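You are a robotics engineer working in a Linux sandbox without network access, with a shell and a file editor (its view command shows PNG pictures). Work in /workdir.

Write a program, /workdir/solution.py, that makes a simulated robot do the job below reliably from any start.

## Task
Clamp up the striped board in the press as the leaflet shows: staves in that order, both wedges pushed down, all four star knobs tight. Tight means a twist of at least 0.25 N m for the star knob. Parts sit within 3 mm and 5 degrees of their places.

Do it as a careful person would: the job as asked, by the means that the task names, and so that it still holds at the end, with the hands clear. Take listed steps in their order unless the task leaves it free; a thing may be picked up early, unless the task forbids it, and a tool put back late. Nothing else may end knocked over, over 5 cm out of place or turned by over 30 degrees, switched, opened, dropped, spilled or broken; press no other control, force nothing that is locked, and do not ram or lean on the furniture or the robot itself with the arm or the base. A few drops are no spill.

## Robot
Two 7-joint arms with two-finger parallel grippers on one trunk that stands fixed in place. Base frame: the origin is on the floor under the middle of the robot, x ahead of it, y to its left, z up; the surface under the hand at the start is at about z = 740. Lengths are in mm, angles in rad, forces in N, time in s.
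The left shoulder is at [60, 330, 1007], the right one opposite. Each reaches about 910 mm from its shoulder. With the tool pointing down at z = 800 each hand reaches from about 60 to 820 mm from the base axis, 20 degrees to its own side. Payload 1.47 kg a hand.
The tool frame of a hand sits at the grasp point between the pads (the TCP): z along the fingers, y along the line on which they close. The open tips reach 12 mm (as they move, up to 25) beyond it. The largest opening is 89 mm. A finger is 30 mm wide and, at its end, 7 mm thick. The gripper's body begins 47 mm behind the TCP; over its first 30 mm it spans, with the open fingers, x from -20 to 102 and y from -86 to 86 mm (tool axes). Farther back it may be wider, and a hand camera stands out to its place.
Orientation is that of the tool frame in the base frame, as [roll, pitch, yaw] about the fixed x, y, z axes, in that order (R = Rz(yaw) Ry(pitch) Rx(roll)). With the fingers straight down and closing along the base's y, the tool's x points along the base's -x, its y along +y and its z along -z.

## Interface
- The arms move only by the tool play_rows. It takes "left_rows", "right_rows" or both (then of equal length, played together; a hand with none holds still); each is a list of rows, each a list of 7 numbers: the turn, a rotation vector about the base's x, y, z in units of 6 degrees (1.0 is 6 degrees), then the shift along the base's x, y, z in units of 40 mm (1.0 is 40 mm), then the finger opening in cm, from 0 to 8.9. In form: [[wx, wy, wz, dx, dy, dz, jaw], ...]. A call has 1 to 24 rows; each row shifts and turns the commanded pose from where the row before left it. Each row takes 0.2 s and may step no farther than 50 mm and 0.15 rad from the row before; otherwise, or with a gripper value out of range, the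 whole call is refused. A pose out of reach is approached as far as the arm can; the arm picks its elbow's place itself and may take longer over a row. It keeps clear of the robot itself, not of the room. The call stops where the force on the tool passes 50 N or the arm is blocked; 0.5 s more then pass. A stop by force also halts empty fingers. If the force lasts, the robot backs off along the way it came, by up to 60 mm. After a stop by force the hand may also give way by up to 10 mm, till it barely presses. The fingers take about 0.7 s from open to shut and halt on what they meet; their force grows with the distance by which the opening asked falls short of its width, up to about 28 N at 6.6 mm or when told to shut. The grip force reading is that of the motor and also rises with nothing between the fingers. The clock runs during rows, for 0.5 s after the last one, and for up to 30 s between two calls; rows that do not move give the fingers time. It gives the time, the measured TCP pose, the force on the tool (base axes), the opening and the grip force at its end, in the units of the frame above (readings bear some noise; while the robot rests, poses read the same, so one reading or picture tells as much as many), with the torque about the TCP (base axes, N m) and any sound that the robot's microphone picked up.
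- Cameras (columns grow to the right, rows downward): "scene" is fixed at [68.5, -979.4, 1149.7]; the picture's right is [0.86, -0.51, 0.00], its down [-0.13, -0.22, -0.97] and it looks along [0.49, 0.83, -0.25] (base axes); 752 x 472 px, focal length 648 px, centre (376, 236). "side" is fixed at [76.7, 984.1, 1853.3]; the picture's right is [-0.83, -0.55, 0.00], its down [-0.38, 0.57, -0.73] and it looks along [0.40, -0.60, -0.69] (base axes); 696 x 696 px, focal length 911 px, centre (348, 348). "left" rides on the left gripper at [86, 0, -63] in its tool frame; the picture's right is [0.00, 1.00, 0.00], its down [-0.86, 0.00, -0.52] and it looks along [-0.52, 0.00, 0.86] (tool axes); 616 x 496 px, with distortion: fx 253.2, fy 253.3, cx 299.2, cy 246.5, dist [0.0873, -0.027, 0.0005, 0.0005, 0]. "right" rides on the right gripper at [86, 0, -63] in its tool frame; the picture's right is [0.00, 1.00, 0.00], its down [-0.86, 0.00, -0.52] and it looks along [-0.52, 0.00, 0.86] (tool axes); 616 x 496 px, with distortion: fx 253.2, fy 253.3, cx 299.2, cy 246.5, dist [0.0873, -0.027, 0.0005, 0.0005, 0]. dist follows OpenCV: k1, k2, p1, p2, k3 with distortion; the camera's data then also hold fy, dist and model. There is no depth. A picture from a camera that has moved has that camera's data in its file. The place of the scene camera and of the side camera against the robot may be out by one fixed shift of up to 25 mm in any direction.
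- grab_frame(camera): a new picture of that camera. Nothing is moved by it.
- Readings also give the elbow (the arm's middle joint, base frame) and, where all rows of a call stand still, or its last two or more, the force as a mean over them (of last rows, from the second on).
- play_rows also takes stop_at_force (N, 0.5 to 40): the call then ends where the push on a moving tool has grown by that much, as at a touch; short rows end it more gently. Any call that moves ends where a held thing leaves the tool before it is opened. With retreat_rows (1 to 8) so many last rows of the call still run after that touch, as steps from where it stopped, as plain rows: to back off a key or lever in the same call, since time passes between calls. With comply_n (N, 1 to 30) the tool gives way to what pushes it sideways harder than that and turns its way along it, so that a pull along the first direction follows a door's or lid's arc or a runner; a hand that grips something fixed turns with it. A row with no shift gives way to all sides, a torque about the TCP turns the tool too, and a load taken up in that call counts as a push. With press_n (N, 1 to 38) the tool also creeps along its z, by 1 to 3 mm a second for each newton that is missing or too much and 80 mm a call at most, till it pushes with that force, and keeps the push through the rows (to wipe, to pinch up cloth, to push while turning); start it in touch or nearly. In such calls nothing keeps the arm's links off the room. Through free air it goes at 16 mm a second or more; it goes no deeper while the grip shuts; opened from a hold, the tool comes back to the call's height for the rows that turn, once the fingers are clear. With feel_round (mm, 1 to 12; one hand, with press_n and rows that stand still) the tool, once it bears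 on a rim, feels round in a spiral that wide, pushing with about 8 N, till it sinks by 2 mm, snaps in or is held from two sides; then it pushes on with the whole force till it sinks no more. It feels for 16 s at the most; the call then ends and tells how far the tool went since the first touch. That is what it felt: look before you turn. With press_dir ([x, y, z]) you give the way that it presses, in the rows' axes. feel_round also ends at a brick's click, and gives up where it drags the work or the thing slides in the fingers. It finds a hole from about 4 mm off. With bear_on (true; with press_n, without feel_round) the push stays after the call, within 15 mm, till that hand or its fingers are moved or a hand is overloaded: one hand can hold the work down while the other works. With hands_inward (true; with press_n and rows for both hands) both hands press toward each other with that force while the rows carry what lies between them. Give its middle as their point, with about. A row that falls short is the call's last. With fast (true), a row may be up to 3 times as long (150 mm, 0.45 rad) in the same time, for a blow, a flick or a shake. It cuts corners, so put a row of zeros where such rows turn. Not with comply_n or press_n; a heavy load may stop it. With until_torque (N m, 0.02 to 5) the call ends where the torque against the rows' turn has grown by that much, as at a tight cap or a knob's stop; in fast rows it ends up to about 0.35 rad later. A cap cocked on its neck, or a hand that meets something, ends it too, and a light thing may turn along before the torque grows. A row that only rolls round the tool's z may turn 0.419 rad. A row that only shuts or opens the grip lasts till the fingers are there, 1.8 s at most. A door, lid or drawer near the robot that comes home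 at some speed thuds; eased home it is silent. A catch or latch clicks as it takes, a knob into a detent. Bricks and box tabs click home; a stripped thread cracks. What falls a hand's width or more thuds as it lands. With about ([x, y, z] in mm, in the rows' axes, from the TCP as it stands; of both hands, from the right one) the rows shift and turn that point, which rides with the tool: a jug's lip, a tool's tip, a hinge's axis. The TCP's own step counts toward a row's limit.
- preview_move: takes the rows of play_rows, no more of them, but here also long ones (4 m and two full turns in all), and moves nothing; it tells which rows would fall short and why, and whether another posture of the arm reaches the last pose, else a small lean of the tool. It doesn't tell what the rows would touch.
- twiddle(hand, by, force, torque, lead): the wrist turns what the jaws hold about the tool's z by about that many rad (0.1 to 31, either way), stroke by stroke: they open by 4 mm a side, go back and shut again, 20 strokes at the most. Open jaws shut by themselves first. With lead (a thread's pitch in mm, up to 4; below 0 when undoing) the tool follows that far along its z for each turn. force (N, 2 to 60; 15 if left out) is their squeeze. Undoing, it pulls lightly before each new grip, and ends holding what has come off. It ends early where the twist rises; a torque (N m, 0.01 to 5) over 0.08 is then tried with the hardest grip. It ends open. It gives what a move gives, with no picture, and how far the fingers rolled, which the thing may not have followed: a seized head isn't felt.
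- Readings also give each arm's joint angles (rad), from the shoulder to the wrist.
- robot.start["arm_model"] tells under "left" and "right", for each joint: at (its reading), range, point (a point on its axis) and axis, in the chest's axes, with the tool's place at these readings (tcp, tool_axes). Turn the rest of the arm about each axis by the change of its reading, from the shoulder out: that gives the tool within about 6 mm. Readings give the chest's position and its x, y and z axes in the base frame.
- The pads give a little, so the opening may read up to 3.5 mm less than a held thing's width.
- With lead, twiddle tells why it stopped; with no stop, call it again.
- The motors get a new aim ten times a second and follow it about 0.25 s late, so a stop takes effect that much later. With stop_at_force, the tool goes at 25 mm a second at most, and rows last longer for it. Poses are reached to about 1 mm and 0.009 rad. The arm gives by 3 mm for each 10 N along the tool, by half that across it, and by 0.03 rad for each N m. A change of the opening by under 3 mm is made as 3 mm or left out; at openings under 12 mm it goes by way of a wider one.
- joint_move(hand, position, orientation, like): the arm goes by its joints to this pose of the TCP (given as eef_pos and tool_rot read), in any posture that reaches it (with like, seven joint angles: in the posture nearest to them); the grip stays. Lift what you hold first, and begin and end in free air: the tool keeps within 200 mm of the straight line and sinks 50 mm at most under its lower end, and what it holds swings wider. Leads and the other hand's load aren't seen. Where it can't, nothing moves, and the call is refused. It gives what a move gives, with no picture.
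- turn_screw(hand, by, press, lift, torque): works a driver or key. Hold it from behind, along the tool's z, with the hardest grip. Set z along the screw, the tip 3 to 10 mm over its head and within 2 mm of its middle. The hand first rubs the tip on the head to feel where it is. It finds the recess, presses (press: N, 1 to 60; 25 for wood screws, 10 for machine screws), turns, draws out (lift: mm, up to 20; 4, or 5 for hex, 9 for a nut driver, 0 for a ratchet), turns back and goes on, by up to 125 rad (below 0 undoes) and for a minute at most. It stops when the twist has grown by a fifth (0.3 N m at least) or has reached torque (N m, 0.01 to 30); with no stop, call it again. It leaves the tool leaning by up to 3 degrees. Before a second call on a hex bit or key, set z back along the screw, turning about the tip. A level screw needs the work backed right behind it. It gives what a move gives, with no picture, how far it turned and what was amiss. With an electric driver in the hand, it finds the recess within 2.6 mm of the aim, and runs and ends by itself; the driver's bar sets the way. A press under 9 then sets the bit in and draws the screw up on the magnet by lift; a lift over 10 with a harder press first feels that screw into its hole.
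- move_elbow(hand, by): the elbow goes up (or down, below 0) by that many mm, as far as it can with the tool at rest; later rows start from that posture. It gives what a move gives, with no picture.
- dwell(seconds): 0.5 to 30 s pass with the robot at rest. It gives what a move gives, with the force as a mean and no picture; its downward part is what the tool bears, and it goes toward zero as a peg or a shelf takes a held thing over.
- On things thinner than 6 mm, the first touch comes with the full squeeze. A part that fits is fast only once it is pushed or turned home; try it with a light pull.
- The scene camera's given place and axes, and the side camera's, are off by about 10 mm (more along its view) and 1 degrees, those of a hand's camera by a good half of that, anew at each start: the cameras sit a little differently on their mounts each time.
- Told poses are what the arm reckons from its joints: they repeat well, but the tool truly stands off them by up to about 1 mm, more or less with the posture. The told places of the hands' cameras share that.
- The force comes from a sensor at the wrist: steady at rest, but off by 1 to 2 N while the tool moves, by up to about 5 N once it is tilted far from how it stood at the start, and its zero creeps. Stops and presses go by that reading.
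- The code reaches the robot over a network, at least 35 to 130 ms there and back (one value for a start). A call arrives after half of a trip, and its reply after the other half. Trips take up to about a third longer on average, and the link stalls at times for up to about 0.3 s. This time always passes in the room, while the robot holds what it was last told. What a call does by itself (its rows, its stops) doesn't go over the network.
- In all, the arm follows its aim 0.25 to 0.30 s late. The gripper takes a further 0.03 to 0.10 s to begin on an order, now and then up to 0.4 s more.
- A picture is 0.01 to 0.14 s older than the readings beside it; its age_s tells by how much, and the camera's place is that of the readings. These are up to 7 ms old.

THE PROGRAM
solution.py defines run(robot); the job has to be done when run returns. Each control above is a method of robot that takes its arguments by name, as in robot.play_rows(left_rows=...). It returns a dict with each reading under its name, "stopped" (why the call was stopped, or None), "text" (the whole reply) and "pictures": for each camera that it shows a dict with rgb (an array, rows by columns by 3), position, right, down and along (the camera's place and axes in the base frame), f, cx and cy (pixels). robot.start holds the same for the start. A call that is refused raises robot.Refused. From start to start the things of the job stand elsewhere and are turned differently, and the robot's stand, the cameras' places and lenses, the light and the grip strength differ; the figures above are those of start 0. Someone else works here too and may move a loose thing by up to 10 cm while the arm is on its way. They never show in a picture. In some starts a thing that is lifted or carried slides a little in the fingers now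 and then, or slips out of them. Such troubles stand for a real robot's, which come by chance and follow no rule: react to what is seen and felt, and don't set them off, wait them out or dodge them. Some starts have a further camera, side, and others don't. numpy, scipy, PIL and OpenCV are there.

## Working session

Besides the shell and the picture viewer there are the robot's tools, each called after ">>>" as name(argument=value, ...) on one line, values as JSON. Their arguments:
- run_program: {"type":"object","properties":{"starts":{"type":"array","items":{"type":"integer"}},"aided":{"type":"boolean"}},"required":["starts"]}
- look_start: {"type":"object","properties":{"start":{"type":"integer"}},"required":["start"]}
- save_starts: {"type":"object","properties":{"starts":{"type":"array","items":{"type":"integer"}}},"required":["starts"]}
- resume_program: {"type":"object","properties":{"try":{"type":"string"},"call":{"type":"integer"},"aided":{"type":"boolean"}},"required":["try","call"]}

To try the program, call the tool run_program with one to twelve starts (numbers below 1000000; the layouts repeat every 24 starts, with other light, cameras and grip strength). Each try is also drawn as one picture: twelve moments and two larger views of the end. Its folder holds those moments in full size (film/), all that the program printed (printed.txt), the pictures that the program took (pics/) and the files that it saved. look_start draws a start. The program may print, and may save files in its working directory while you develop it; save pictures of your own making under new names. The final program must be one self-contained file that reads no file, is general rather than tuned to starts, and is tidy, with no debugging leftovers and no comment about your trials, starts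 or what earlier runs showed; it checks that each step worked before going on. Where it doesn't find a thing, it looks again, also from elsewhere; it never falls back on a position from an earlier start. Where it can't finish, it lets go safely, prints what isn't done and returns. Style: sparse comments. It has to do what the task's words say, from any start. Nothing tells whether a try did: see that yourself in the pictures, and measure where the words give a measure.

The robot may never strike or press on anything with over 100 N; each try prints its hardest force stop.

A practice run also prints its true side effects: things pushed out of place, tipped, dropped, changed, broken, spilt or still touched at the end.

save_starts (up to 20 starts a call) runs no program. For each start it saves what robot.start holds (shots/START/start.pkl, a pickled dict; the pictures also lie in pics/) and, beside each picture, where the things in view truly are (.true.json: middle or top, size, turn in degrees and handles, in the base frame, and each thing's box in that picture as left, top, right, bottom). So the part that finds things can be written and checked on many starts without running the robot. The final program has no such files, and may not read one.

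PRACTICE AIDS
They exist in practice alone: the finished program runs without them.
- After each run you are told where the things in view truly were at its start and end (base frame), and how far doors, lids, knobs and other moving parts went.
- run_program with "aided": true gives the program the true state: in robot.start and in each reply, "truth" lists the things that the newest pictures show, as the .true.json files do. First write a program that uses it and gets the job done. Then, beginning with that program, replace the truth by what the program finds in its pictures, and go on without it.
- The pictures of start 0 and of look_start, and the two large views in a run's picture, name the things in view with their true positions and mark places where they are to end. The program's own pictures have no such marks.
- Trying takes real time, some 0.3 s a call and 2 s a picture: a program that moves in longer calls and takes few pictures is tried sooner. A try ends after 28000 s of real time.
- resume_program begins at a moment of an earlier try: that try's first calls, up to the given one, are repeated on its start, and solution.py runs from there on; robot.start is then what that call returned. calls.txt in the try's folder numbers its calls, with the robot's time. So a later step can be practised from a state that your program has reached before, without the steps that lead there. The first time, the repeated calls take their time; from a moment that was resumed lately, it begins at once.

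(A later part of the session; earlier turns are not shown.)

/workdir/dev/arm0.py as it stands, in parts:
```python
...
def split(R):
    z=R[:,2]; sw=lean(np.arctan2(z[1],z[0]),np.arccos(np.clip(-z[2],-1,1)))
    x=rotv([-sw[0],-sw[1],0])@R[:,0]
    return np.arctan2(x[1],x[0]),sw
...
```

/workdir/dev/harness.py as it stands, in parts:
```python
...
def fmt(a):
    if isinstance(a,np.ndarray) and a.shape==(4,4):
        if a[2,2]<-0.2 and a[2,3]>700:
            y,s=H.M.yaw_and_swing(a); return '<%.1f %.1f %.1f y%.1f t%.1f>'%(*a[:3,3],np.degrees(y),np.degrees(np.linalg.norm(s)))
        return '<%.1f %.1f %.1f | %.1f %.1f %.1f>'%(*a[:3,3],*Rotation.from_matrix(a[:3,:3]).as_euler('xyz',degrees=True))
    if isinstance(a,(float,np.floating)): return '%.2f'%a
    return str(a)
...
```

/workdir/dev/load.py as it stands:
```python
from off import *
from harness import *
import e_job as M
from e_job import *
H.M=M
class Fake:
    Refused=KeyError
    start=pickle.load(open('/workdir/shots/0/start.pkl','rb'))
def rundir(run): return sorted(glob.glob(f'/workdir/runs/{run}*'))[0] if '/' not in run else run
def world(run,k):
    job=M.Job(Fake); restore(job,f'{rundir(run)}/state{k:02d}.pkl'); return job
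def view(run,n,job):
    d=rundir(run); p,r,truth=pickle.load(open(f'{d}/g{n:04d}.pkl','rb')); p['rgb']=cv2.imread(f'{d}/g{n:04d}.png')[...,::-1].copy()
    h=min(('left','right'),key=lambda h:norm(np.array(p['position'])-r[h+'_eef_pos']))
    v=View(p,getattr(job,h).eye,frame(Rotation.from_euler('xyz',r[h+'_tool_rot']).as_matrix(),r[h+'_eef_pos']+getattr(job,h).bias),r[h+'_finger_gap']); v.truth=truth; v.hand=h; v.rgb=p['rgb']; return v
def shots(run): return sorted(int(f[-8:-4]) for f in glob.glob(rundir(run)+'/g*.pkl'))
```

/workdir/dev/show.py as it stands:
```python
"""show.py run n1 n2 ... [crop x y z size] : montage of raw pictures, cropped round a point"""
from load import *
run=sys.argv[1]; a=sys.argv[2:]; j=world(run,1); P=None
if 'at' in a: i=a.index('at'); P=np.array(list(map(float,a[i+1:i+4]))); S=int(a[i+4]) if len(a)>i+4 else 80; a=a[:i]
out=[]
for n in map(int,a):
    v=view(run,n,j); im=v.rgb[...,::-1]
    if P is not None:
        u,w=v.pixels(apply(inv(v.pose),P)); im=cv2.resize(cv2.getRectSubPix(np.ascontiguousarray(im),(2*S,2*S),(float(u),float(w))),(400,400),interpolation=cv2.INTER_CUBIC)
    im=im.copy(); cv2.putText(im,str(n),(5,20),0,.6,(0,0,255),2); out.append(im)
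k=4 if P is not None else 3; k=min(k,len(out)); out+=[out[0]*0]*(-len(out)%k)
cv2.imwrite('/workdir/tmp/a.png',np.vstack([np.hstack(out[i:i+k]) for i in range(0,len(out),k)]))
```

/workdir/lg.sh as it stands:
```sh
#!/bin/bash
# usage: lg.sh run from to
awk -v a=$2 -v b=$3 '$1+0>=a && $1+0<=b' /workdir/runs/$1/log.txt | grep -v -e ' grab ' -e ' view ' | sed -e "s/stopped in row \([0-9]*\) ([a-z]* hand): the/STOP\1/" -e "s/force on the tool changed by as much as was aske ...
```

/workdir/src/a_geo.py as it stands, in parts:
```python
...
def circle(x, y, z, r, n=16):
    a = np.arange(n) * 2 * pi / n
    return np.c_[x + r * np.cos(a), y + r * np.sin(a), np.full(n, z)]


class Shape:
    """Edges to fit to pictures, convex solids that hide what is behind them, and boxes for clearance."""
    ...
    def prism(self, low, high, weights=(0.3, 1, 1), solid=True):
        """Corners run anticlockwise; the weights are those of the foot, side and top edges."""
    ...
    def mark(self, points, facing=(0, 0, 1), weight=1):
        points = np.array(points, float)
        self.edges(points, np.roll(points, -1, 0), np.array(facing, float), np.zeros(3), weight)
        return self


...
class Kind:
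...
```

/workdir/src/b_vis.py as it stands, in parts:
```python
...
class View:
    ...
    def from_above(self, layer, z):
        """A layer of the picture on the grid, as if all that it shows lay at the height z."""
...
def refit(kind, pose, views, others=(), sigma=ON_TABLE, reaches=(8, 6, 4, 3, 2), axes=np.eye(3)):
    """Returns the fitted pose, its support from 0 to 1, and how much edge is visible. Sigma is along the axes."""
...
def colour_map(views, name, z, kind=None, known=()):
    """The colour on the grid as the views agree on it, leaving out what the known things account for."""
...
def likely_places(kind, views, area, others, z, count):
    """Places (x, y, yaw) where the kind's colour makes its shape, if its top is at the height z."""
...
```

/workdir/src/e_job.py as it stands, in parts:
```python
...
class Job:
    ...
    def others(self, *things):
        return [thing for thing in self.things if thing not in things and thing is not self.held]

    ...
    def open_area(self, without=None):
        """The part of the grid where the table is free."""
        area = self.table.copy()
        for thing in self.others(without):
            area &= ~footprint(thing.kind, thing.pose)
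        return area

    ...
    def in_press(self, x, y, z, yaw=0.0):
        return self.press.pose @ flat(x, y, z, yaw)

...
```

View /workdir/tmp/a.png

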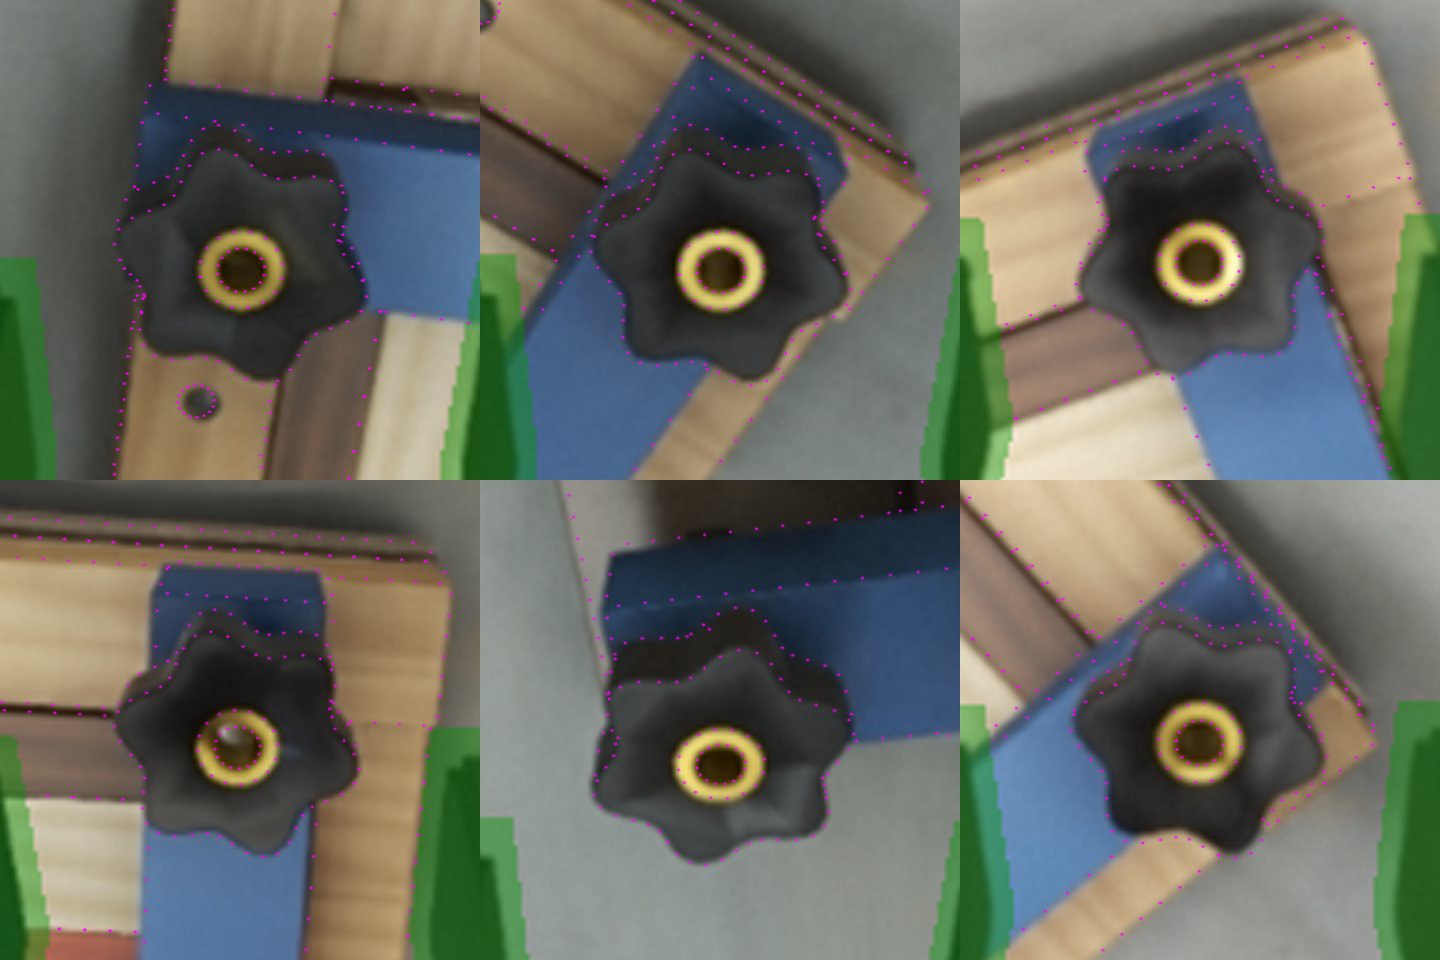

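```bash
cd /workdir/dev; cat > t_kh2.py <<'E'
from load import *
C=[]
for d in sorted(glob.glob('/workdir/runs/022*')):
    run=os.path.basename(d); k=0; n=0
    for l in open(d+'/log.txt'):
        w=l.split()
        if w[2]=='STEP': k=int(w[3])
        if w[2]=='knob' and '|' in l and (k,run) not in [c[0] for c in C] and k in (13,14,15,16,18,20,22,24):
            job=world(run,k); v=view(run,int(w[0]),job); P=job.in_press(float(w[4][1:]),float(w[5]),float(w[6]),rad(float(w[10][:-1])))
            c=[t for t in v.truth if 'knob' in t['name'] and norm(t['centre']-P[:3,3])<15]
            if c: C.append(((k,run),v,job.in_press(-181 if float(w[4][1:])<-50 else 15,95*np.sign(float(w[5])),c[0]['centre'][2]-TABLE,rad(float(w[10][:-1]))),[t for t in job.things if t.kind is not KNOB],float(w[4][1:])>-50))
def shape(R,a,r1,r2,w1=3,w2=1):
    low, high = (circle(0, 0, z, R + a * np.cos(np.arange(48) * pi / 4), 48) for z in (-0.5, 11))
    s = Shape().prism(low, high, weights=(1, 1, 1), solid=False)
    s.prism(circle(0, 0, -0.5, 15), circle(0, 0, 11, 15), weights=(0, 0, 0))
    s.prism(circle(0, 0, -11, 9.5), circle(0, 0, -0.5, 9.5), weights=(1, 1, 0))
    for face in (-1, 1):
        s.mark(circle(0, 0, 11 * face, r1), (0, 0, face), w1).mark(circle(0, 0, 11 * face, r2), (0, 0, face),w2)
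    for k in range(3):
        lobes = (np.array([-2, -1, 0, 1, 2, 22, 23, 24, 25, 26]) + 8 * k) % 48
        s.prism(low[lobes], high[lobes], weights=(0, 0, 0))
    return s
back=np.array([c[4] for c in C]); print(len(C))
for p in ((17,2.2,6.2,3.5),(17.25,2.2,6.2,3.5),(17.4,2.2,6.2,3.5),(17.25,2.0,6.2,3.5),(17.25,2.4,6.2,3.5),(17.25,2.2,6.35,3.5),(17.25,2.2,6.35,3.7),(17.25,2.2,6.5,3.7),(17.4,2.2,6.35,3.7)):
    K=Kind('knob',shape(*p),(19,19,11)); R=[refit(K,P,[v],o,sigma=(0.4,0.4,5,0,0,20)) for _,v,P,o,_ in C]
    e=np.array([r[0][2,3]-c[2][2,3] for r,c in zip(R,C)]); print(p,'support %.3f'%np.mean([r[1] for r in R]),'front %.1f+-%.1f back %.1f+-%.1f max %.1f'%(e[~back].mean(),e[~back].std(),e[back].mean(),e[back].std(),abs(e).max()),flush=True)
E
timeout 500 python t_kh2.py
```

```text
79
(17, 2.2, 6.2, 3.5) support 0.937 front 0.5+-0.4 back 1.8+-1.2 max 5.0
(17.25, 2.2, 6.2, 3.5) support 0.901 front 0.5+-0.5 back 1.8+-1.2 max 5.2
(17.4, 2.2, 6.2, 3.5) support 0.851 front 0.5+-0.5 back 1.9+-1.3 max 5.2
(17.25, 2.0, 6.2, 3.5) support 0.900 front 0.5+-0.5 back 1.8+-1.2 max 5.2
(17.25, 2.4, 6.2, 3.5) support 0.885 front 0.4+-0.5 back 1.8+-1.3 max 5.1
(17.25, 2.2, 6.35, 3.5) support 0.901 front 0.3+-0.5 back 1.4+-1.1 max 4.6
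(17.25, 2.2, 6.35, 3.7) support 0.906 front 0.3+-0.5 back 1.4+-1.1 max 4.5
(17.25, 2.2, 6.5, 3.7) support 0.870 front 0.2+-0.6 back 1.1+-1.1 max 4.2
(17.4, 2.2, 6.35, 3.7) support 0.860 front 0.4+-0.5 back 1.5+-1.2 max 4.6
```

```bash
cd /workdir; for s in 146 151 157 159 163 166; do echo == $s; grep -B4 -e TROUBLE runs/022_start$s/log.txt | grep -v -e ' view ' -e ' grab ' -e STEP | grep -B1 TROUBLE | grep -v -e '^--' -e 'its thread' -e ' knob 0'| sed 's/  */ /g' | cut -c1-170 | head -9; done
```

```text
== 146
 156 254.5 confirm walnut 0.37 0.38 [0.1 0.4 1. ] 0.00
 156 254.5 TROUBLE the walnut is not in its place
== 151
 163 252.9 . l 4 <421.9 257.6 846.1 y-67.7 t0.1> F [ 0.1 -0.8 -0.8] T 0.12 0.00 0.00 g 38.4 
 163 252.9 TROUBLE the fingers met something on their way down
== 157
 102 174.2 . l 3 <524.2 457.5 798.8 y86.8 t0.6> F [-0.1 0.2 0.1] T -0.05 -0.01 -0.01 g 0.0 stopped in row 3 (left hand): the held thing left the tool; the commanded pose 
 102 174.2 TROUBLE the padauk slipped out
 256 411.9 . l 4 <349.3 -162.7 841.0 y-37.4 t19.9> F [-0.1 0. 0.5] T 0.00 0.01 0.00 g 40.0 
 256 411.9 TROUBLE the fingers did not close on the walnut
 278 442.4 . l 3 <422.1 -167.7 876.1 y-36.5 t19.8> F [0.2 0.4 0.3] T -0.05 0.04 -0.01 g 0.0 stopped in row 3 (left hand): the held thing left the tool; the commanded pose
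 278 442.4 TROUBLE the walnut slipped out
 528 831.6 . r 2 <656.6 143.9 856.6 y0.2 t24.5> F [ 0.5 -0.8 -2.4] T 0.14 -0.03 0.04 g 30.0 
 528 831.6 TROUBLE the bar did not go over the studs
== 159
 289 573.2 . l 3 <733.4 448.3 836.3 y8.7 t16.4> F [ 0.3 0. -0.2] T -0.01 0.04 0.00 g 0.0 
 289 573.2 TROUBLE no padauk could be picked up
 399 839.5 . l 4 <721.5 492.2 828.6 y-99.7 t0.1> F [ 0.3 0.1 -0.2] T 0.01 0.06 0.01 g 38.1 
 399 839.5 TROUBLE the fingers did not close on the padauk
== 163
 68 120.9 confirm walnut 0.33 0.31 [ 1.3 -0.1 -0.8] 0.00
 68 120.9 TROUBLE the walnut is not in its place
== 166
 77 130.6 . l 4 <831.5 500.6 832.7 y16.2 t29.8> F [ 0.7 0. -1.1] T 0.02 0.02 0.01 g 52.1 
 77 130.6 TROUBLE the fingers did not close on the ash
 149 226.5 . l 2 <645.9 172.5 825.2 y89.7 t0.3> F [ 0.2 -0.1 -0.5] T 0.03 0.03 0.00 g 15.9 
 149 226.5 TROUBLE the stave came down on something
 441 654.1 . l 2 <691.4 -30.3 865.0 y1.5 t12.1> F [0.8 0.1 0. ] T -0.04 0.12 0.01 g 0.0 stopped in row 2 (left hand): the held thing left the tool; the commanded pose is 
 441 654.1 TROUBLE the bar slipped out
```

```bash
cd /workdir; grep -e STEP -e ' drag ' -e ' plan ' -e TROUBLE -e 'update padauk' -e located -e 'found padauk' runs/022_start159/log.txt | awk '$1>=150 && $1<=430' | sed 's/  */ /g' | cut -c1-150 | head -60
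```

```text
 153 241.5 STEP 5 lay stave 5 (padauk)
 153 241.5 plan left ash True 2.11 <751.7 379.8 751.0 | 0.0 0.0 92.0> <752.5 355.8 768.9 y-88.0 t0.0> 52.00 <400.0 90.0 751.0 | 0.0 0.0 60.0>
 157 257.6 update padauk 0.95 <814.7 381.5 751.0 | 0.0 0.0 89.7> [-0. 0.4 0. ]
 173 282.5 drag left padauk <814.7 381.5 751.0 | 0.0 0.0 89.7> <818.0 381.7 790.5 y3.9 t25.0> [-83.1 34.4 0. ]
 177 303.5 update padauk 0.92 <814.0 381.6 751.0 | 0.0 0.0 89.6> [-0.8 0.1 0. ]
 184 316.4 plan left padauk True 1.90 <730.1 416.3 751.0 | 0.0 0.0 89.6> <730.3 440.3 768.9 y89.6 t0.0> 38.00 <629.5 100.6 769.0 | 0.0 0.0 89.9>
 188 321.7 update padauk 0.00 <730.1 416.3 751.0 | 0.0 0.0 89.6> [0. 0. 0.]
 188 321.7 found padauk 0.60 <813.5 441.1 751.0 | 0.0 0.0 89.6> 0.47
 188 321.7 drag left padauk <813.5 441.1 751.0 | 0.0 0.0 89.6> <816.7 441.6 790.5 y8.4 t25.0> [-83.1 34.4 0. ]
 192 345.0 update padauk 0.63 <812.7 446.9 751.0 | 0.0 0.0 89.6> [-0.8 5.8 0. ]
 200 358.5 plan left padauk True 1.90 <729.4 481.1 751.0 | 0.0 0.0 89.6> <729.3 457.1 768.9 y-90.4 t0.0> 38.00 <629.5 100.6 769.0 | 0.0 0.0 89.9>
 204 364.1 update padauk 0.00 <729.4 481.1 751.0 | 0.0 0.0 89.6> [0. 0. 0.]
 204 364.1 found padauk 0.85 <813.6 417.5 751.0 | 0.0 0.0 89.9> 0.88
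 204 364.1 drag left padauk <813.6 417.5 751.0 | 0.0 0.0 89.9> <816.9 417.9 790.5 y6.6 t25.0> [-83.1 34.4 0. ]
 208 386.6 update padauk 0.75 <812.9 423.4 751.0 | 0.0 0.0 89.9> [-0.7 6. 0. ]
 215 399.2 plan left padauk True 1.90 <729.0 457.6 751.0 | 0.0 0.0 89.9> <728.9 433.6 768.9 y-90.1 t0.0> 38.00 <629.5 100.6 769.0 | 0.0 0.0 89.9>
 219 404.9 update padauk 0.00 <729.0 457.6 751.0 | 0.0 0.0 89.9> [0. 0. 0.]
 219 404.9 found padauk 0.84 <812.3 345.0 751.0 | 0.0 0.0 90.1> 0.71
 219 404.9 drag left padauk <812.3 345.0 751.0 | 0.0 0.0 90.1> <815.6 345.1 790.5 y1.1 t25.0> [-83.1 34.4 0. ]
 223 424.2 update padauk 0.63 <811.4 345.0 751.0 | 0.0 0.0 90.1> [-0.9 -0. 0. ]
 230 436.7 plan left padauk True 1.90 <727.4 379.1 751.0 | 0.0 0.0 90.1> <727.3 403.1 768.9 y90.1 t0.0> 38.00 <629.5 100.6 769.0 | 0.0 0.0 89.9>
 234 442.2 update padauk 0.00 <727.4 379.1 751.0 | 0.0 0.0 90.1> [0. 0. 0.]
 244 454.4 located padauk 0.94 <813.1 403.1 751.1 y-89.7 t0.0>
 244 454.4 drag left padauk <813.1 403.1 751.1 y-89.7 t0.0> <816.3 403.4 790.6 y5.5 t25.0> [-83.1 34.4 0. ]
 247 477.5 update padauk 0.85 <812.1 402.4 751.1 y-89.8 t0.0> [-1. -0.6 0. ]
 255 491.6 plan left padauk True 1.90 <728.1 436.1 751.1 y-89.8 t0.0> <728.2 412.1 769.0 y-89.8 t0.0> 38.00 <629.5 100.6 769.0 | 0.0 0.0 89.9>
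 259 497.3 update padauk 0.00 <728.1 436.1 751.1 y-89.8 t0.0> [0. 0. 0.]
 259 497.3 found padauk 0.83 <812.4 350.2 751.0 | 0.0 0.0 90.6> 0.70
 259 497.3 drag left padauk <812.4 350.2 751.0 | 0.0 0.0 90.6> <815.7 350.3 790.5 y1.5 t25.0> [-83.1 34.4 0. ]
 263 517.4 update padauk 0.62 <812.0 350.1 751.0 | 0.0 0.0 90.6> [-0.4 -0.1 0. ]
 272 531.8 plan left padauk True 1.90 <728.0 384.7 751.0 | 0.0 0.0 90.6> <728.2 360.7 768.9 y-89.4 t0.0> 38.00 <629.5 100.6 769.0 | 0.0 0.0 89.9>
 276 537.4 update padauk 0.00 <728.0 384.7 751.0 | 0.0 0.0 90.6> [0. 0. 0.]
 276 537.4 found padauk 0.50 <806.7 413.6 751.0 | 0.0 0.0 88.0> 0.49
 276 537.4 drag left padauk <806.7 413.6 751.0 | 0.0 0.0 88.0> <814.3 414.5 789.7 y6.4 t16.0> [-83.1 34.4 0. ]
 280 558.9 update padauk 0.95 <810.2 413.1 751.0 | 0.0 0.0 90.6> [ 3.6 -0.5 0. ]
 289 573.2 TROUBLE no padauk could be picked up
 289 573.2 STEP 5 lay stave 5 (padauk)
 289 573.2 plan left padauk True 1.90 <726.8 446.9 751.0 | 0.0 0.0 90.6> <726.6 470.9 768.9 y90.6 t0.0> 38.00 <629.5 100.6 769.0 | 0.0 0.0 89.9>
 293 578.4 update padauk 0.00 <726.8 446.9 751.0 | 0.0 0.0 90.6> [0. 0. 0.]
 293 578.4 found padauk 0.61 <811.7 469.0 751.0 | 0.0 0.0 90.6> 0.47
 293 578.4 drag left padauk <811.7 469.0 751.0 | 0.0 0.0 90.6> <814.9 469.6 790.5 y10.5 t25.0> [-83.1 34.4 0. ]
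 297 600.4 update padauk 0.66 <811.1 471.9 751.0 | 0.0 0.0 90.6> [-0.6 2.9 0. ]
 303 608.9 drag left padauk <811.1 471.9 751.0 | 0.0 0.0 90.6> <814.3 472.5 790.5 y10.7 t25.0> [-83.1 34.4 0. ]
 307 627.8 update padauk 0.00 <811.1 471.9 751.0 | 0.0 0.0 90.6> [0. 0. 0.]
 307 627.8 found padauk 0.97 <880.6 472.8 751.0 | 0.0 0.0 89.9> 0.92
 307 627.8 drag left padauk <880.6 472.8 751.0 | 0.0 0.0 89.9> <874.0 471.7 789.9 y9.9 t45.0> [-140. 0. 0.]
 310 647.3 update padauk 0.97 <880.2 473.3 751.0 | 0.0 0.0 89.9> [-0.4 0.4 0. ]
 318 662.4 plan left padauk True 1.90 <739.6 473.1 751.0 | 0.0 0.0 89.9> <739.6 449.1 768.9 y-90.1 t0.0> 38.00 <629.5 100.6 769.0 | 0.0 0.0 89.9>
 322 668.4 update padauk 0.00 <739.6 473.1 751.0 | 0.0 0.0 89.9> [0. 0. 0.]
 322 668.4 found padauk 0.63 <863.6 451.3 751.0 | 0.0 0.0 90.0> 0.74
 322 668.4 drag left padauk <863.6 451.3 751.0 | 0.0 0.0 90.0> <861.8 451.0 790.7 y8.6 t35.0> [-140. 0. 0.]
 326 689.1 update padauk 0.58 <862.6 454.6 751.0 | 0.0 0.0 89.9> [-1. 3.3 0. ]
 334 705.2 plan left padauk True 1.90 <722.6 454.4 751.0 | 0.0 0.0 89.9> <722.5 430.4 768.9 y-90.1 t0.0> 38.00 <629.5 100.6 769.0 | 0.0 0.0 89.9>
 338 711.3 update padauk 0.00 <722.6 454.4 751.0 | 0.0 0.0 89.9> [0. 0. 0.]
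 338 711.3 found padauk 0.73 <846.9 463.3 751.0 | 0.0 0.0 92.6> 0.85
 338 711.3 drag left padauk <846.9 463.3 751.0 | 0.0 0.0 92.6> <845.2 463.0 790.7 y9.6 t35.0> [-129.3 53.6 0. ]
 342 734.7 update padauk 0.62 <845.5 469.3 751.0 | 0.0 0.0 92.5> [-1.4 6. 0. ]
 348 743.5 drag left padauk <845.5 469.3 751.0 | 0.0 0.0 92.5> <843.7 469.0 790.7 y10.1 t35.0> [-129.3 53.6 0. ]
 352 762.8 update padauk 0.63 <846.0 469.7 751.0 | 0.0 0.0 92.5> [0.5 0.4 0. ]
 359 777.6 plan left padauk True 1.90 <717.6 522.4 751.0 | 0.0 0.0 92.5> <718.6 498.4 768.9 y-87.5 t0.0> 38.00 <629.5 100.6 769.0 | 0.0 0.0 89.9>
```

```bash
cd /workdir; ./lg.sh 022_start159 177 184; echo; ./lg.sh 022_start159 297 304;  ./lg.sh 022_start159 359 400 | grep -v ' \. ' ; cd dev; python - <<'E'
from load import *
j=world('022_start159',5)
for n in (177,188,204,219,259,297,307,322,338,363,374):
    if n in shots('022_start159'):
        v=view('022_start159',n,j); print(n,[(t['centre'],t['yaw'],t.get('tilt')) for t in v.truth if 'padauk' in t['name'] and t['centre'][1]>250])
E
python show.py 022_start159 177 188 204
```

```text
 177 303.5 update padauk 0.92 <814.0 381.6 751.0 | 0.0 0.0 89.6> [-0.8 0.1 0. ]
 178 304.9 . l 2 <815.9 382.5 840.6 y3.5 t24.9> F [ 0.1 -0.1 -0.2] T 0.01 0.02 0.02 g 0.0 
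 179 306.3 . l 3 <816.1 382.6 808.0 y3.4 t24.9> F [ 0.2 -0.3 0. ] T 0.03 0.06 0.04 g 0.0 
 180 307.1 . l 1 <816.6 381.9 809.1 y3.9 t24.9> F [ 0.3 -0.4 -0.1] T 0.05 0.05 0.05 g 0.0 
 180 307.1 settle [-0.1 0.2 0.6] [ 0.1 -0. 0.1]
 181 309.9 . l 11 <817.0 381.6 790.4 y4.0 t25.0> F [ 0.2 -0.1 0.2] T 0.00 0.04 0.02 g 0.0 {'saf': 4} STOP11 force; the commanded pose now lies on the row's line, as far along as the tool got
 182 310.7 . l 1 <816.9 381.7 790.4 y3.9 t25.2> F [-0.4 -1.6 3.1] T 0.05 0.07 0.05 g 0.0 
 183 315.2 . l 19 <732.8 416.4 787.4 y3.9 t25.1> F [ 0. -0.8 0.2] T 0.09 0.05 0.06 g 0.0 {'saf': 12} 
 184 316.4 . l 3 <732.6 415.8 837.3 y3.9 t25.0> F [ 0.1 0. -0.1] T -0.01 0.04 0.01 g 0.0 
 184 316.4 plan left padauk True 1.90 <730.1 416.3 751.0 | 0.0 0.0 89.6> <730.3 440.3 768.9 y89.6 t0.0> 38.00 <629.5 100.6 769.0 | 0.0 0.0 89.9>
 184 316.4 travel left 865.90 0 <730.3 440.3 865.9 y89.6 t0.0>

 297 600.4 update padauk 0.66 <811.1 471.9 751.0 | 0.0 0.0 90.6> [-0.6 2.9 0. ]
 298 601.8 . l 2 <813.2 471.6 840.6 y10.7 t24.7> F [-0.3 -0.4 0.3] T 0.03 -0.01 0.03 g 0.0 
 299 603.1 . l 3 <812.9 472.4 809.8 y10.7 t24.8> F [ 0.2 -0.1 0.5] T 0.00 0.07 0.01 g 0.0 
 300 603.9 . l 1 <813.6 472.9 807.5 y10.2 t24.7> F [0.2 0.1 0.1] T -0.03 0.05 0.01 g 0.0 
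 301 604.8 . l 1 <813.8 472.0 808.5 y10.1 t25.1> F [0. 0.2 0.4] T -0.04 0.04 0.01 g 0.0 
 301 604.8 settle [-0. -0.4 -0. ] [-0.5 0.1 -0.1]
 302 607.6 . l 11 <813.6 471.6 780.8 y10.1 t25.2> F [ 0.3 -0.3 0. ] T 0.04 0.06 0.04 g 0.0 {'saf': 4} 
 303 608.9 . l 3 <812.7 471.6 830.3 y10.2 t25.0> F [ 0.4 -1. -0.4] T 0.14 0.07 0.08 g 0.0 
 303 608.9 drag left padauk <811.1 471.9 751.0 | 0.0 0.0 90.6> <814.3 472.5 790.5 y10.7 t25.0> [-83.1 34.4 0. ]
 303 608.9 travel left 884.26 0 <799.8 469.8 884.3 y10.7 t25.0>
 304 626.0 . l 2 <813.5 471.8 884.6 y10.1 t25.2> F [-0.4 -0.6 0.1] T 0.06 -0.02 0.05 g 0.0 
 359 777.6 plan left padauk True 1.90 <717.6 522.4 751.0 | 0.0 0.0 92.5> <718.6 498.4 768.9 y-87.5 t0.0> 38.00 <629.5 100.6 769.0 | 0.0 0.0 89.9>
 359 777.6 travel left 865.90 0 <718.6 498.4 865.9 y-87.5 t0.0>
 363 783.3 update padauk 0.00 <717.6 522.4 751.0 | 0.0 0.0 92.5> [0. 0. 0.]
 363 783.3 dropped padauk <717.6 522.4 751.0 | 0.0 0.0 92.5>
 363 783.3 travel left 910.00 0 <679.2 511.1 910.0 y-53.7 t15.0>
 367 787.8 travel left 910.00 0 <679.2 511.1 910.0 y16.3 t15.0>
 370 791.8 travel left 910.00 0 <679.2 511.1 910.0 y86.3 t15.0>
 373 795.8 located padauk 0.96 <812.3 492.1 747.9 | 90.0 -0.0 -92.5>
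 373 795.8 drag left padauk <812.3 492.1 747.9 | 90.0 -0.0 -92.5> <815.4 492.8 784.4 y12.2 t25.0> [-83.1 34.4 0. ]
 373 795.8 travel left 910.00 0 <801.0 489.7 878.1 y12.2 t25.0>
 376 806.1 update padauk 0.89 <811.7 491.6 747.9 | 90.0 -0.0 -92.6> [-0.6 -0.6 0. ]
 381 811.4 settle [-0.1 -0.3 0.1] [ 0. 0.1 -0.6]
 385 820.6 plan left padauk False 10.08 <728.9 525.5 747.9 | 90.0 -0.0 -92.6> <728.8 521.2 771.5 y-92.6 t20.0> 42.00 <340.0 -120.0 850.0 | 105.0 90.0 0.0>
 385 820.6 travel left 866.35 0 <728.2 509.3 866.3 y-92.6 t20.0>
 389 826.7 update padauk 0.40 <730.5 522.7 747.9 | 90.0 -0.0 -96.0> [ 1.5 -2.8 0. ]
 389 826.7 found padauk 0.65 <727.1 513.3 751.0 | 0.0 0.0 80.1> 0.52
 389 826.7 plan left padauk True 1.90 <727.1 513.3 751.0 | 0.0 0.0 80.1> <722.9 489.6 768.9 y-99.9 t0.0> 38.00 <629.5 100.6 769.0 | 0.0 0.0 89.9>
 389 826.7 travel left 866.35 0 <722.9 489.6 865.9 y-99.9 t0.0>
 392 830.0 update padauk 0.60 <726.8 515.7 751.0 | 0.0 0.0 80.1> [-0.3 2.4 0. ]
 395 833.7 settle [-0.1 -0.4 -0.2] [-0.4 -0.2 -0.1]
 397 837.0 gap 22.00 16.00
 399 839.5 TROUBLE the fingers did not close on the padauk
 399 839.5 STEP 5 lay stave 5 (padauk)
 399 839.5 dropped padauk <726.8 515.7 751.0 | 0.0 0.0 80.1>
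 399 839.5 travel left 910.00 0 <688.2 504.9 910.0 y-54.4 t15.0>
177 [([814.0, 381.0, 751.0], -90.0, 0)]
188 [([813.0, 388.0, 751.0], -90.0, 0)]
204 [([813.0, 393.0, 751.0], -90.0, 0)]
219 [([812.0, 398.0, 751.0], -90.0, 0)]
259 [([811.0, 408.0, 751.0], -89.0, 0)]
297 [([812.0, 417.0, 751.0], -89.0, 0)]
307 [([880.0, 473.0, 751.0], -90.0, 0)]
322 [([865.0, 473.0, 748.0], -90.0, 90)]
338 [([848.0, 472.0, 748.0], -88.0, 90)]
363 [([812.0, 492.0, 748.0], -93.0, 90)]
```

View /workdir/tmp/a.png

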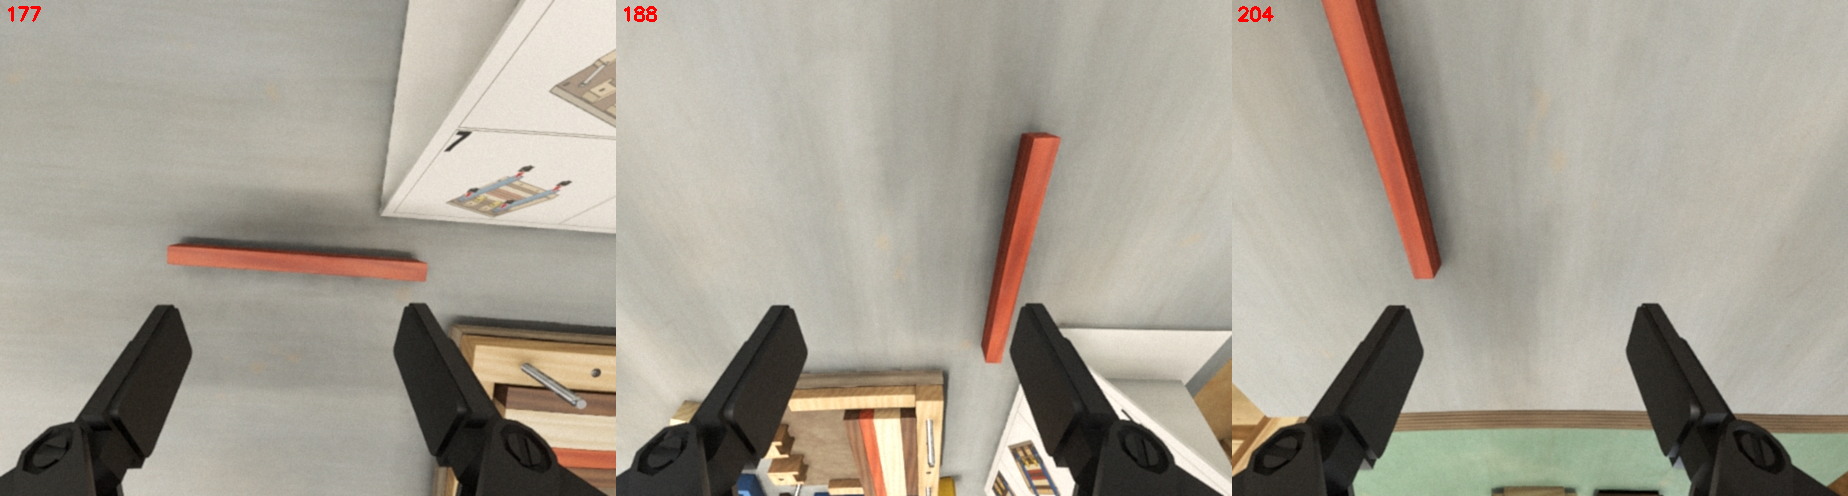

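```bash
cd /workdir; sed -n '/^def shoves/,/^# ----/p' tmp/solution_v1.py; sed -n '/def make_room/,/def measure_hold/p' tmp/solution_v1.py;  grep -e ' drag ' runs/022_start1{4,5[0-7],6}*/log.txt | sed 's/  */ /g' | cut -c10-170
```

```text
def shoves(arms, thing, others):
    """Ways to push or hook a stick along the table: (cost, arm, thing, opening, tool pose, shift, where it ends)."""
    level, half, ways = flat(*thing.at, heading(thing.pose[:3, 0])), thing.kind.half[0], []
    room = min(clearance([raised(thing.pose, 4)], thing.kind.shape, others)[0] - 0.5, 3)
    sideways = [(side * pi / 2, offset, 0 if offset else 60) for side in (-1, 1) for offset in (0, -80, 80)]
    for turn, offset, opening in [(0, 0, 0), (pi, 0, 0)] + sideways if thing.kind.long and not thing.toppled else ():
        push = level @ flat(offset, 0, 0, turn)
        ahead, starts = push[:3, 0], shove_starts(thing, push, opening)
        for distance in (30, 50, 70, 90, 120) + (150,) * (opening > 0):
            if offset:
                pivot = apply(level, (-np.sign(offset) * half / 2, 0, 0))
                pose = swung(thing.pose, pivot, np.sign(offset * turn) * np.arctan(distance / (abs(offset) + half / 2)))
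            else:
                pose = frame(p=distance * ahead) @ thing.pose
            if clearance([raised(pose, 4)], thing.kind.shape, others)[0] < room or pose[0, 3] < 340:
                break
            shift, options = (distance + 4) * ahead, [(np.inf, None, None)]
            for arm in arms:
                for start, cost in starts:
                    path = np.array([frame(p=shift * t) @ start for t in np.linspace(0, 1, 5)])
                    cost += strain(arm, path).max()
                    if np.isfinite(cost):
                        options.append((cost + crowding(path, opening, others).max(), arm, start))
            cost, arm, start = min(options, key=lambda option: option[0])
            if np.isfinite(cost):
                cost += prospect(arms, Thing(thing.kind, pose), others) + distance / 50 + abs(offset) / 60
                ways.append((cost, arm, thing, opening, start, shift, pose))
    return ways


# ---------------------------------------------------------------- the job
    def make_room(self, things):
        if self.on_press(things[0]):
            self.lose(things[0])
            raise Trouble(f"the {things[0].kind.name} cannot be taken off the press")
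        way, plan = self.room_plans(things)
        if way:
            self.shove(*way[1:])
        elif not plan:
            raise Trouble(f"the {things[0].kind.name} cannot be reached")
        elif self.pick(plan):
            self.set_down(plan.arm, plan.goals)

    def shove(self, arm, thing, opening, start, shift, pose):
        offset = self.still_there(arm, thing, start)
        if offset is not None:
            arm.go(arm.within_reach(raised(offset @ start, 50)), opening=opening)
            self.descend(arm, offset @ start)
            arm.touch(shift, 10, 5)
            arm.go(frame(p=-4 * shift / norm(shift)) @ arm.target)
            arm.rise(50)
            thing.pose = offset @ pose

    def measure_hold(self, view):
start149/log.txt: 183 279.4 drag left ash <795.6 373.5 751.0 | 0.0 0.0 98.3> <803.2 374.0 789.7 y3.4 t16.0> [-63.6 63.6 0. ]
start150/log.txt: 184 283.2 drag left ash <810.3 313.0 751.0 | 0.0 0.0 85.3> <818.0 312.8 789.7 y-1.3 t16.0> [-63.6 63.6 0. ]
start151/log.txt: 204 309.7 drag left ash <857.5 372.7 751.0 | 0.0 0.0 104.6> <855.7 372.6 790.7 y3.1 t35.0> [-129.3 53.6 0. ]
start157/log.txt: 200 316.4 drag left ash <820.7 437.5 751.0 | 0.0 0.0 86.0> <824.0 437.9 790.5 y8.0 t25.0> [-83.1 34.4 0. ]
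start157/log.txt: 421 657.7 drag right bar <851.0 -304.8 751.0 | 0.0 0.0 87.5> <849.3 -304.9 790.7 y1.8 t35.0> [ -0. -140. 0.]
start157/log.txt: 434 692.9 drag right bar <850.8 -443.5 751.0 | 0.0 0.0 87.5> <849.0 -443.3 790.7 y-8.2 t35.0> [-35.4 -35.4 0. ]
start157/log.txt: 445 719.3 drag right bar <817.4 -476.3 751.0 | 0.0 0.0 84.8> <820.5 -477.0 790.5 y-10.9 t25.0> [-90. 0. 0.]
start161/log.txt: 212 323.0 drag left ash <844.8 421.6 751.0 | 0.0 0.0 120.6> <843.0 421.4 790.7 y6.7 t35.0> [-90. 0. 0.]
start161/log.txt: 237 372.2 drag left ash <887.2 380.8 751.5 | -0.0 0.0 -59.5> <880.5 380.4 790.5 y3.5 t45.0> [-140. 0. 0.]
start161/log.txt: 399 631.1 drag right bar <710.8 -108.6 751.0 | 0.0 0.0 4.8> <710.8 -108.6 786.5 y-71.2 t0.0> [-35.4 -35.4 0. ]
start163/log.txt: 237 348.4 drag left ash <878.4 473.9 751.0 | 0.0 0.0 84.7> <871.8 472.7 789.9 y10.0 t45.0> [-140. 0. 0.]
start167/log.txt: 188 291.9 drag left ash <836.7 471.7 751.0 | 0.0 0.0 76.4> <835.0 471.3 790.7 y10.3 t35.0> [-90. 0. 0.]
```

```bash
cd /workdir; sed -n '/^def shove_starts/,/^def prospect/p' tmp/solution_v1.py | head -24; for s in 149 150 151 157 161 163 167; do awk '/ drag /{if(++n<=3){p=1;k=0; print "'$s'",$3,$5,$6,$7,$(NF-3),$(NF-2),$(NF-1)}} p&&/saf|stop_at_force/{sub(/ T .*/,""); print "    ",$6,$7,$8,$11,$12,$13,$14,$15} p&&/update (ash|bar)|found (ash|bar)|located/{if(++k==2){print "    ->",$4,$5,$6,$7,$(NF-4),$(NF-3),$(NF-2),$(NF-1);p=0}}' runs/022_start$s/log.txt; done | head -50
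```

```text
def shove_starts(thing, push, opening):
    """Tool poses, with their costs, from which the fingers move a stick along the x axis of push."""
    up, backs, starts = np.eye(3)[2], np.arange(6, 180, 2), []
    for closing in circle(0, 0, 0, 1, 4)[1::2] if opening else circle(0, 0, 0, 1, 4):
        for tilt, depth in product(TILTS[::2], (17, 11)):
            G = grasp(thing.kind, up, closing, tilt, depth + 3 * (opening > 0) * (depth < 17))
            tools = np.array([push @ flat(-back, 0, 0) @ G for back in backs])
            starts.append((tools[np.argmax(clearance(tools, hand_shape(opening), [thing]) > 4)], 3 * tilt + 1.5 * (depth < 17)))
    return starts


def prospect(arms, thing, others):
149 drag ash <795.6 373.5 [-63.6 63.6 0.
     <801.0 371.6 790.3 F [ 0.2 -0.5 0.3]
     <738.9 434.4 790.2 F [ 1. -1. 2.7]
    -> ash 0.97 <731.7 434.0 95.1> [0.6 0.1 0.
150 drag ash <810.3 313.0 [-63.6 63.6 0.
     <817.4 312.1 788.1 F [-0.7 0.2 0.2] 
     <755.5 374.4 788.5 F [ 0.6 -1. 2.9]
    -> ash 0.43 <748.7 372.7 [ 0.6 -2.6 0.
151 drag ash <857.5 372.7 [-129.3 53.6 0.
     <855.7 373.6 790.5 F [ 0.8 1. -0.5]
     <748.6 417.0 790.6 F [2.7 0.9 2.5] 
     <726.5 424.8 790.4 F [ 2.3 -0.4 2.5]
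    -> ash 0.35 <727.2 423.1 103.7> [-0.7 -1.2 0.
157 drag ash <820.7 437.5 [-83.1 34.4 0.
     <824.2 436.6 789.8 F [0.1 0.2 0.8] 
     <740.7 470.2 790.0 F [ 0.7 -0.6 3.9]
    -> ash 0.29 <736.3 467.3 86.9> [-1.3 -2. 0.
157 drag bar <851.0 -304.8 [ -0. -140.
     <849.1 -304.4 790.8 F [ 0.1 -0.1 0.
     <849.3 -425.6 790.7 F [0.3 0.1 3.5] 
     <849.2 -444.0 790.8 F [0.4 1.8 2.8] 
157 drag bar <850.8 -443.5 [-35.4 -35.4 0.
     <850.0 -441.8 790.8 F [ 0.6 -0.4 -0.4]
     <815.8 -476.4 790.7 F [2. 0.7 1.9] 
    -> bar 0.94 <816.7 -476.5 84.6> [-0.7 -0.1 0.
161 drag ash <844.8 421.6 t35.0> [-90. 0.
     <842.4 420.9 790.5 F [-0.7 0.3 0.6] 
     <751.9 421.3 787.7 F [-0.4 0.3 0.3] 
    -> ash 0.00 <753.6 421.6 0.0 120.6> [0. 0.
161 drag ash <887.2 380.8 t45.0> [-140. 0.
     <879.6 380.3 790.3 F [0. 0. 0.7] 
     <759.6 379.5 790.3 F [0.8 0.1 3.8] 
     <740.2 379.8 790.2 F [1.5 0.1 3.7] 
    -> ash 0.97 <751.0 379.2 [ 4.1 -1.2 0.
161 drag bar <710.8 -108.6 [-35.4 -35.4 0.
     <711.9 -107.4 786.7 F [0. 0.8 0.2] 
     <677.5 -141.4 786.8 F [2. 2.3 3.1] 
    -> bar 0.95 <677.7 -141.3 5.2> [0.2 0.2 0.
163 drag ash <878.4 473.9 t45.0> [-140. 0.
     <870.8 474.0 789.5 F [-0.9 0.6 0.4] 
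     <751.0 473.8 789.6 F [0. 1.1 3.4] 
     <731.9 473.4 789.5 F [1.4 1.4 3.2] 
    -> ash 0.00 <738.8 474.4 0.0 84.6> [0. 0.
167 drag ash <836.7 471.7 t35.0> [-90. 0.
     <835.6 470.5 789.5 F [-0.1 -1. -0.4] 
     <746.3 470.1 789.5 F [ 1.3 -0.8 2.2]
    -> ash 0.49 <751.5 471.3 74.0> [3. 1.3 0.
```

```bash
cd /workdir/dev; cat > t_159.py <<'E'
from load import *
j=world('022_start159',5); ims=[]
j.things=[t for t in j.things if not (t.loose and t.kind.name in('padauk',)) and not (t.loose and t.kind.name=='ash' and t.at[0]>700)]
K=STAVES['padauk']; print([fmt(t.pose) for t in j.things if t.kind is LEAFLET])
for n in (188,204,219,259):
    v=view('022_start159',n,j); area=j.open_area(); L=colour_map([v],'padauk',TABLE+21,K,j.others())
    print(n,[np.round(p,2) for p in likely_places(K,[v],area,j.others(),TABLE+21,1)])
    im=np.dstack([area*80,L*255,v.from_above(v.free*np.float32(80),TABLE+21)]).astype(np.uint8)[160:320,340:560][::-1,::-1]; ims.append(cv2.resize(im,None,fx=2,fy=2))
cv2.imwrite('../tmp/a.png',np.hstack(ims))
E
timeout 100 python t_159.py; cd ..; ./lg.sh 022_start166 120 175 | grep -v -e ' \. ' -e settle -e travel -e update | cut -c1-170
```

```text
['<857.9 94.1 740.0 | 0.0 0.0 -1.8>']
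188 [array([810. , 387.5,   1.6]), array([820. , 445. ,   1.5]), array([800. , 280. ,   1.5]), array([797.5, 385. ,   1.8])]
204 [array([810. , 417.5,   1.5]), array([800. , 475. ,   1.7]), array([795. , 340. ,   1.4]), array([822.5, 390. ,   1.8])]
219 [array([807.5, 402.5,   1.5]), array([817.5, 345. ,   1.7]), array([797.5, 510. ,   1.8]), array([795. , 400. ,   1.4])]
259 [array([807.5, 407.5,   1.5]), array([817.5, 350. ,   1.7]), array([797.5, 515. ,   1.8]), array([795. , 410. ,   1.4])]
 125 199.5 gap 15.90 16.00
 130 204.8 hold 0.78 <-0.8 -0.6 -0.0 | 0.0 -0.0 0.5> 0.84 <1.2 -0.7 1.0 | 0.0 0.4 0.6> slid
 130 204.8 local press 0.71 457.80 <0.1 0.5 0.0 | 0.0 0.0 0.2>
 132 208.4 lower [-0.2 0. 9.7]
 135 211.6 lower [-0.3 0. 9.9]
 140 217.2 lower [0.4 1.1 8.9]
 143 221.1 lower [ 0. 0.1 11. ]
 148 225.5 lower [ 0.5 3. 14.5]
 149 226.5 TROUBLE the stave came down on something
 149 226.5 STEP 3 lay stave 3 (padauk)
 154 235.0 hold 0.83 <-0.1 -0.1 0.0 | 0.0 -0.0 0.1> 0.90 <0.5 0.5 -3.1 | -0.0 -2.5 -0.4> slid
 154 235.0 local press 0.81 242.83 <0.5 0.2 0.0 | 0.0 0.0 0.0>
 160 242.1 lower [ 0.5 -0.2 2.9]
 162 244.2 dropped padauk <430.0 120.0 751.0 | 0.0 0.0 -90.0>
 173 256.5 located padauk 0.90 <432.2 121.6 751.3 y89.8 t8.3>
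 173 256.5 plan left padauk True 1.90 <472.0 458.0 751.0 | 0.0 0.0 98.9> <468.3 481.7 768.9 y98.9 t0.0> 38.00 <663.7 150.2 769.0 | 0.0 0.0 90.0>
```

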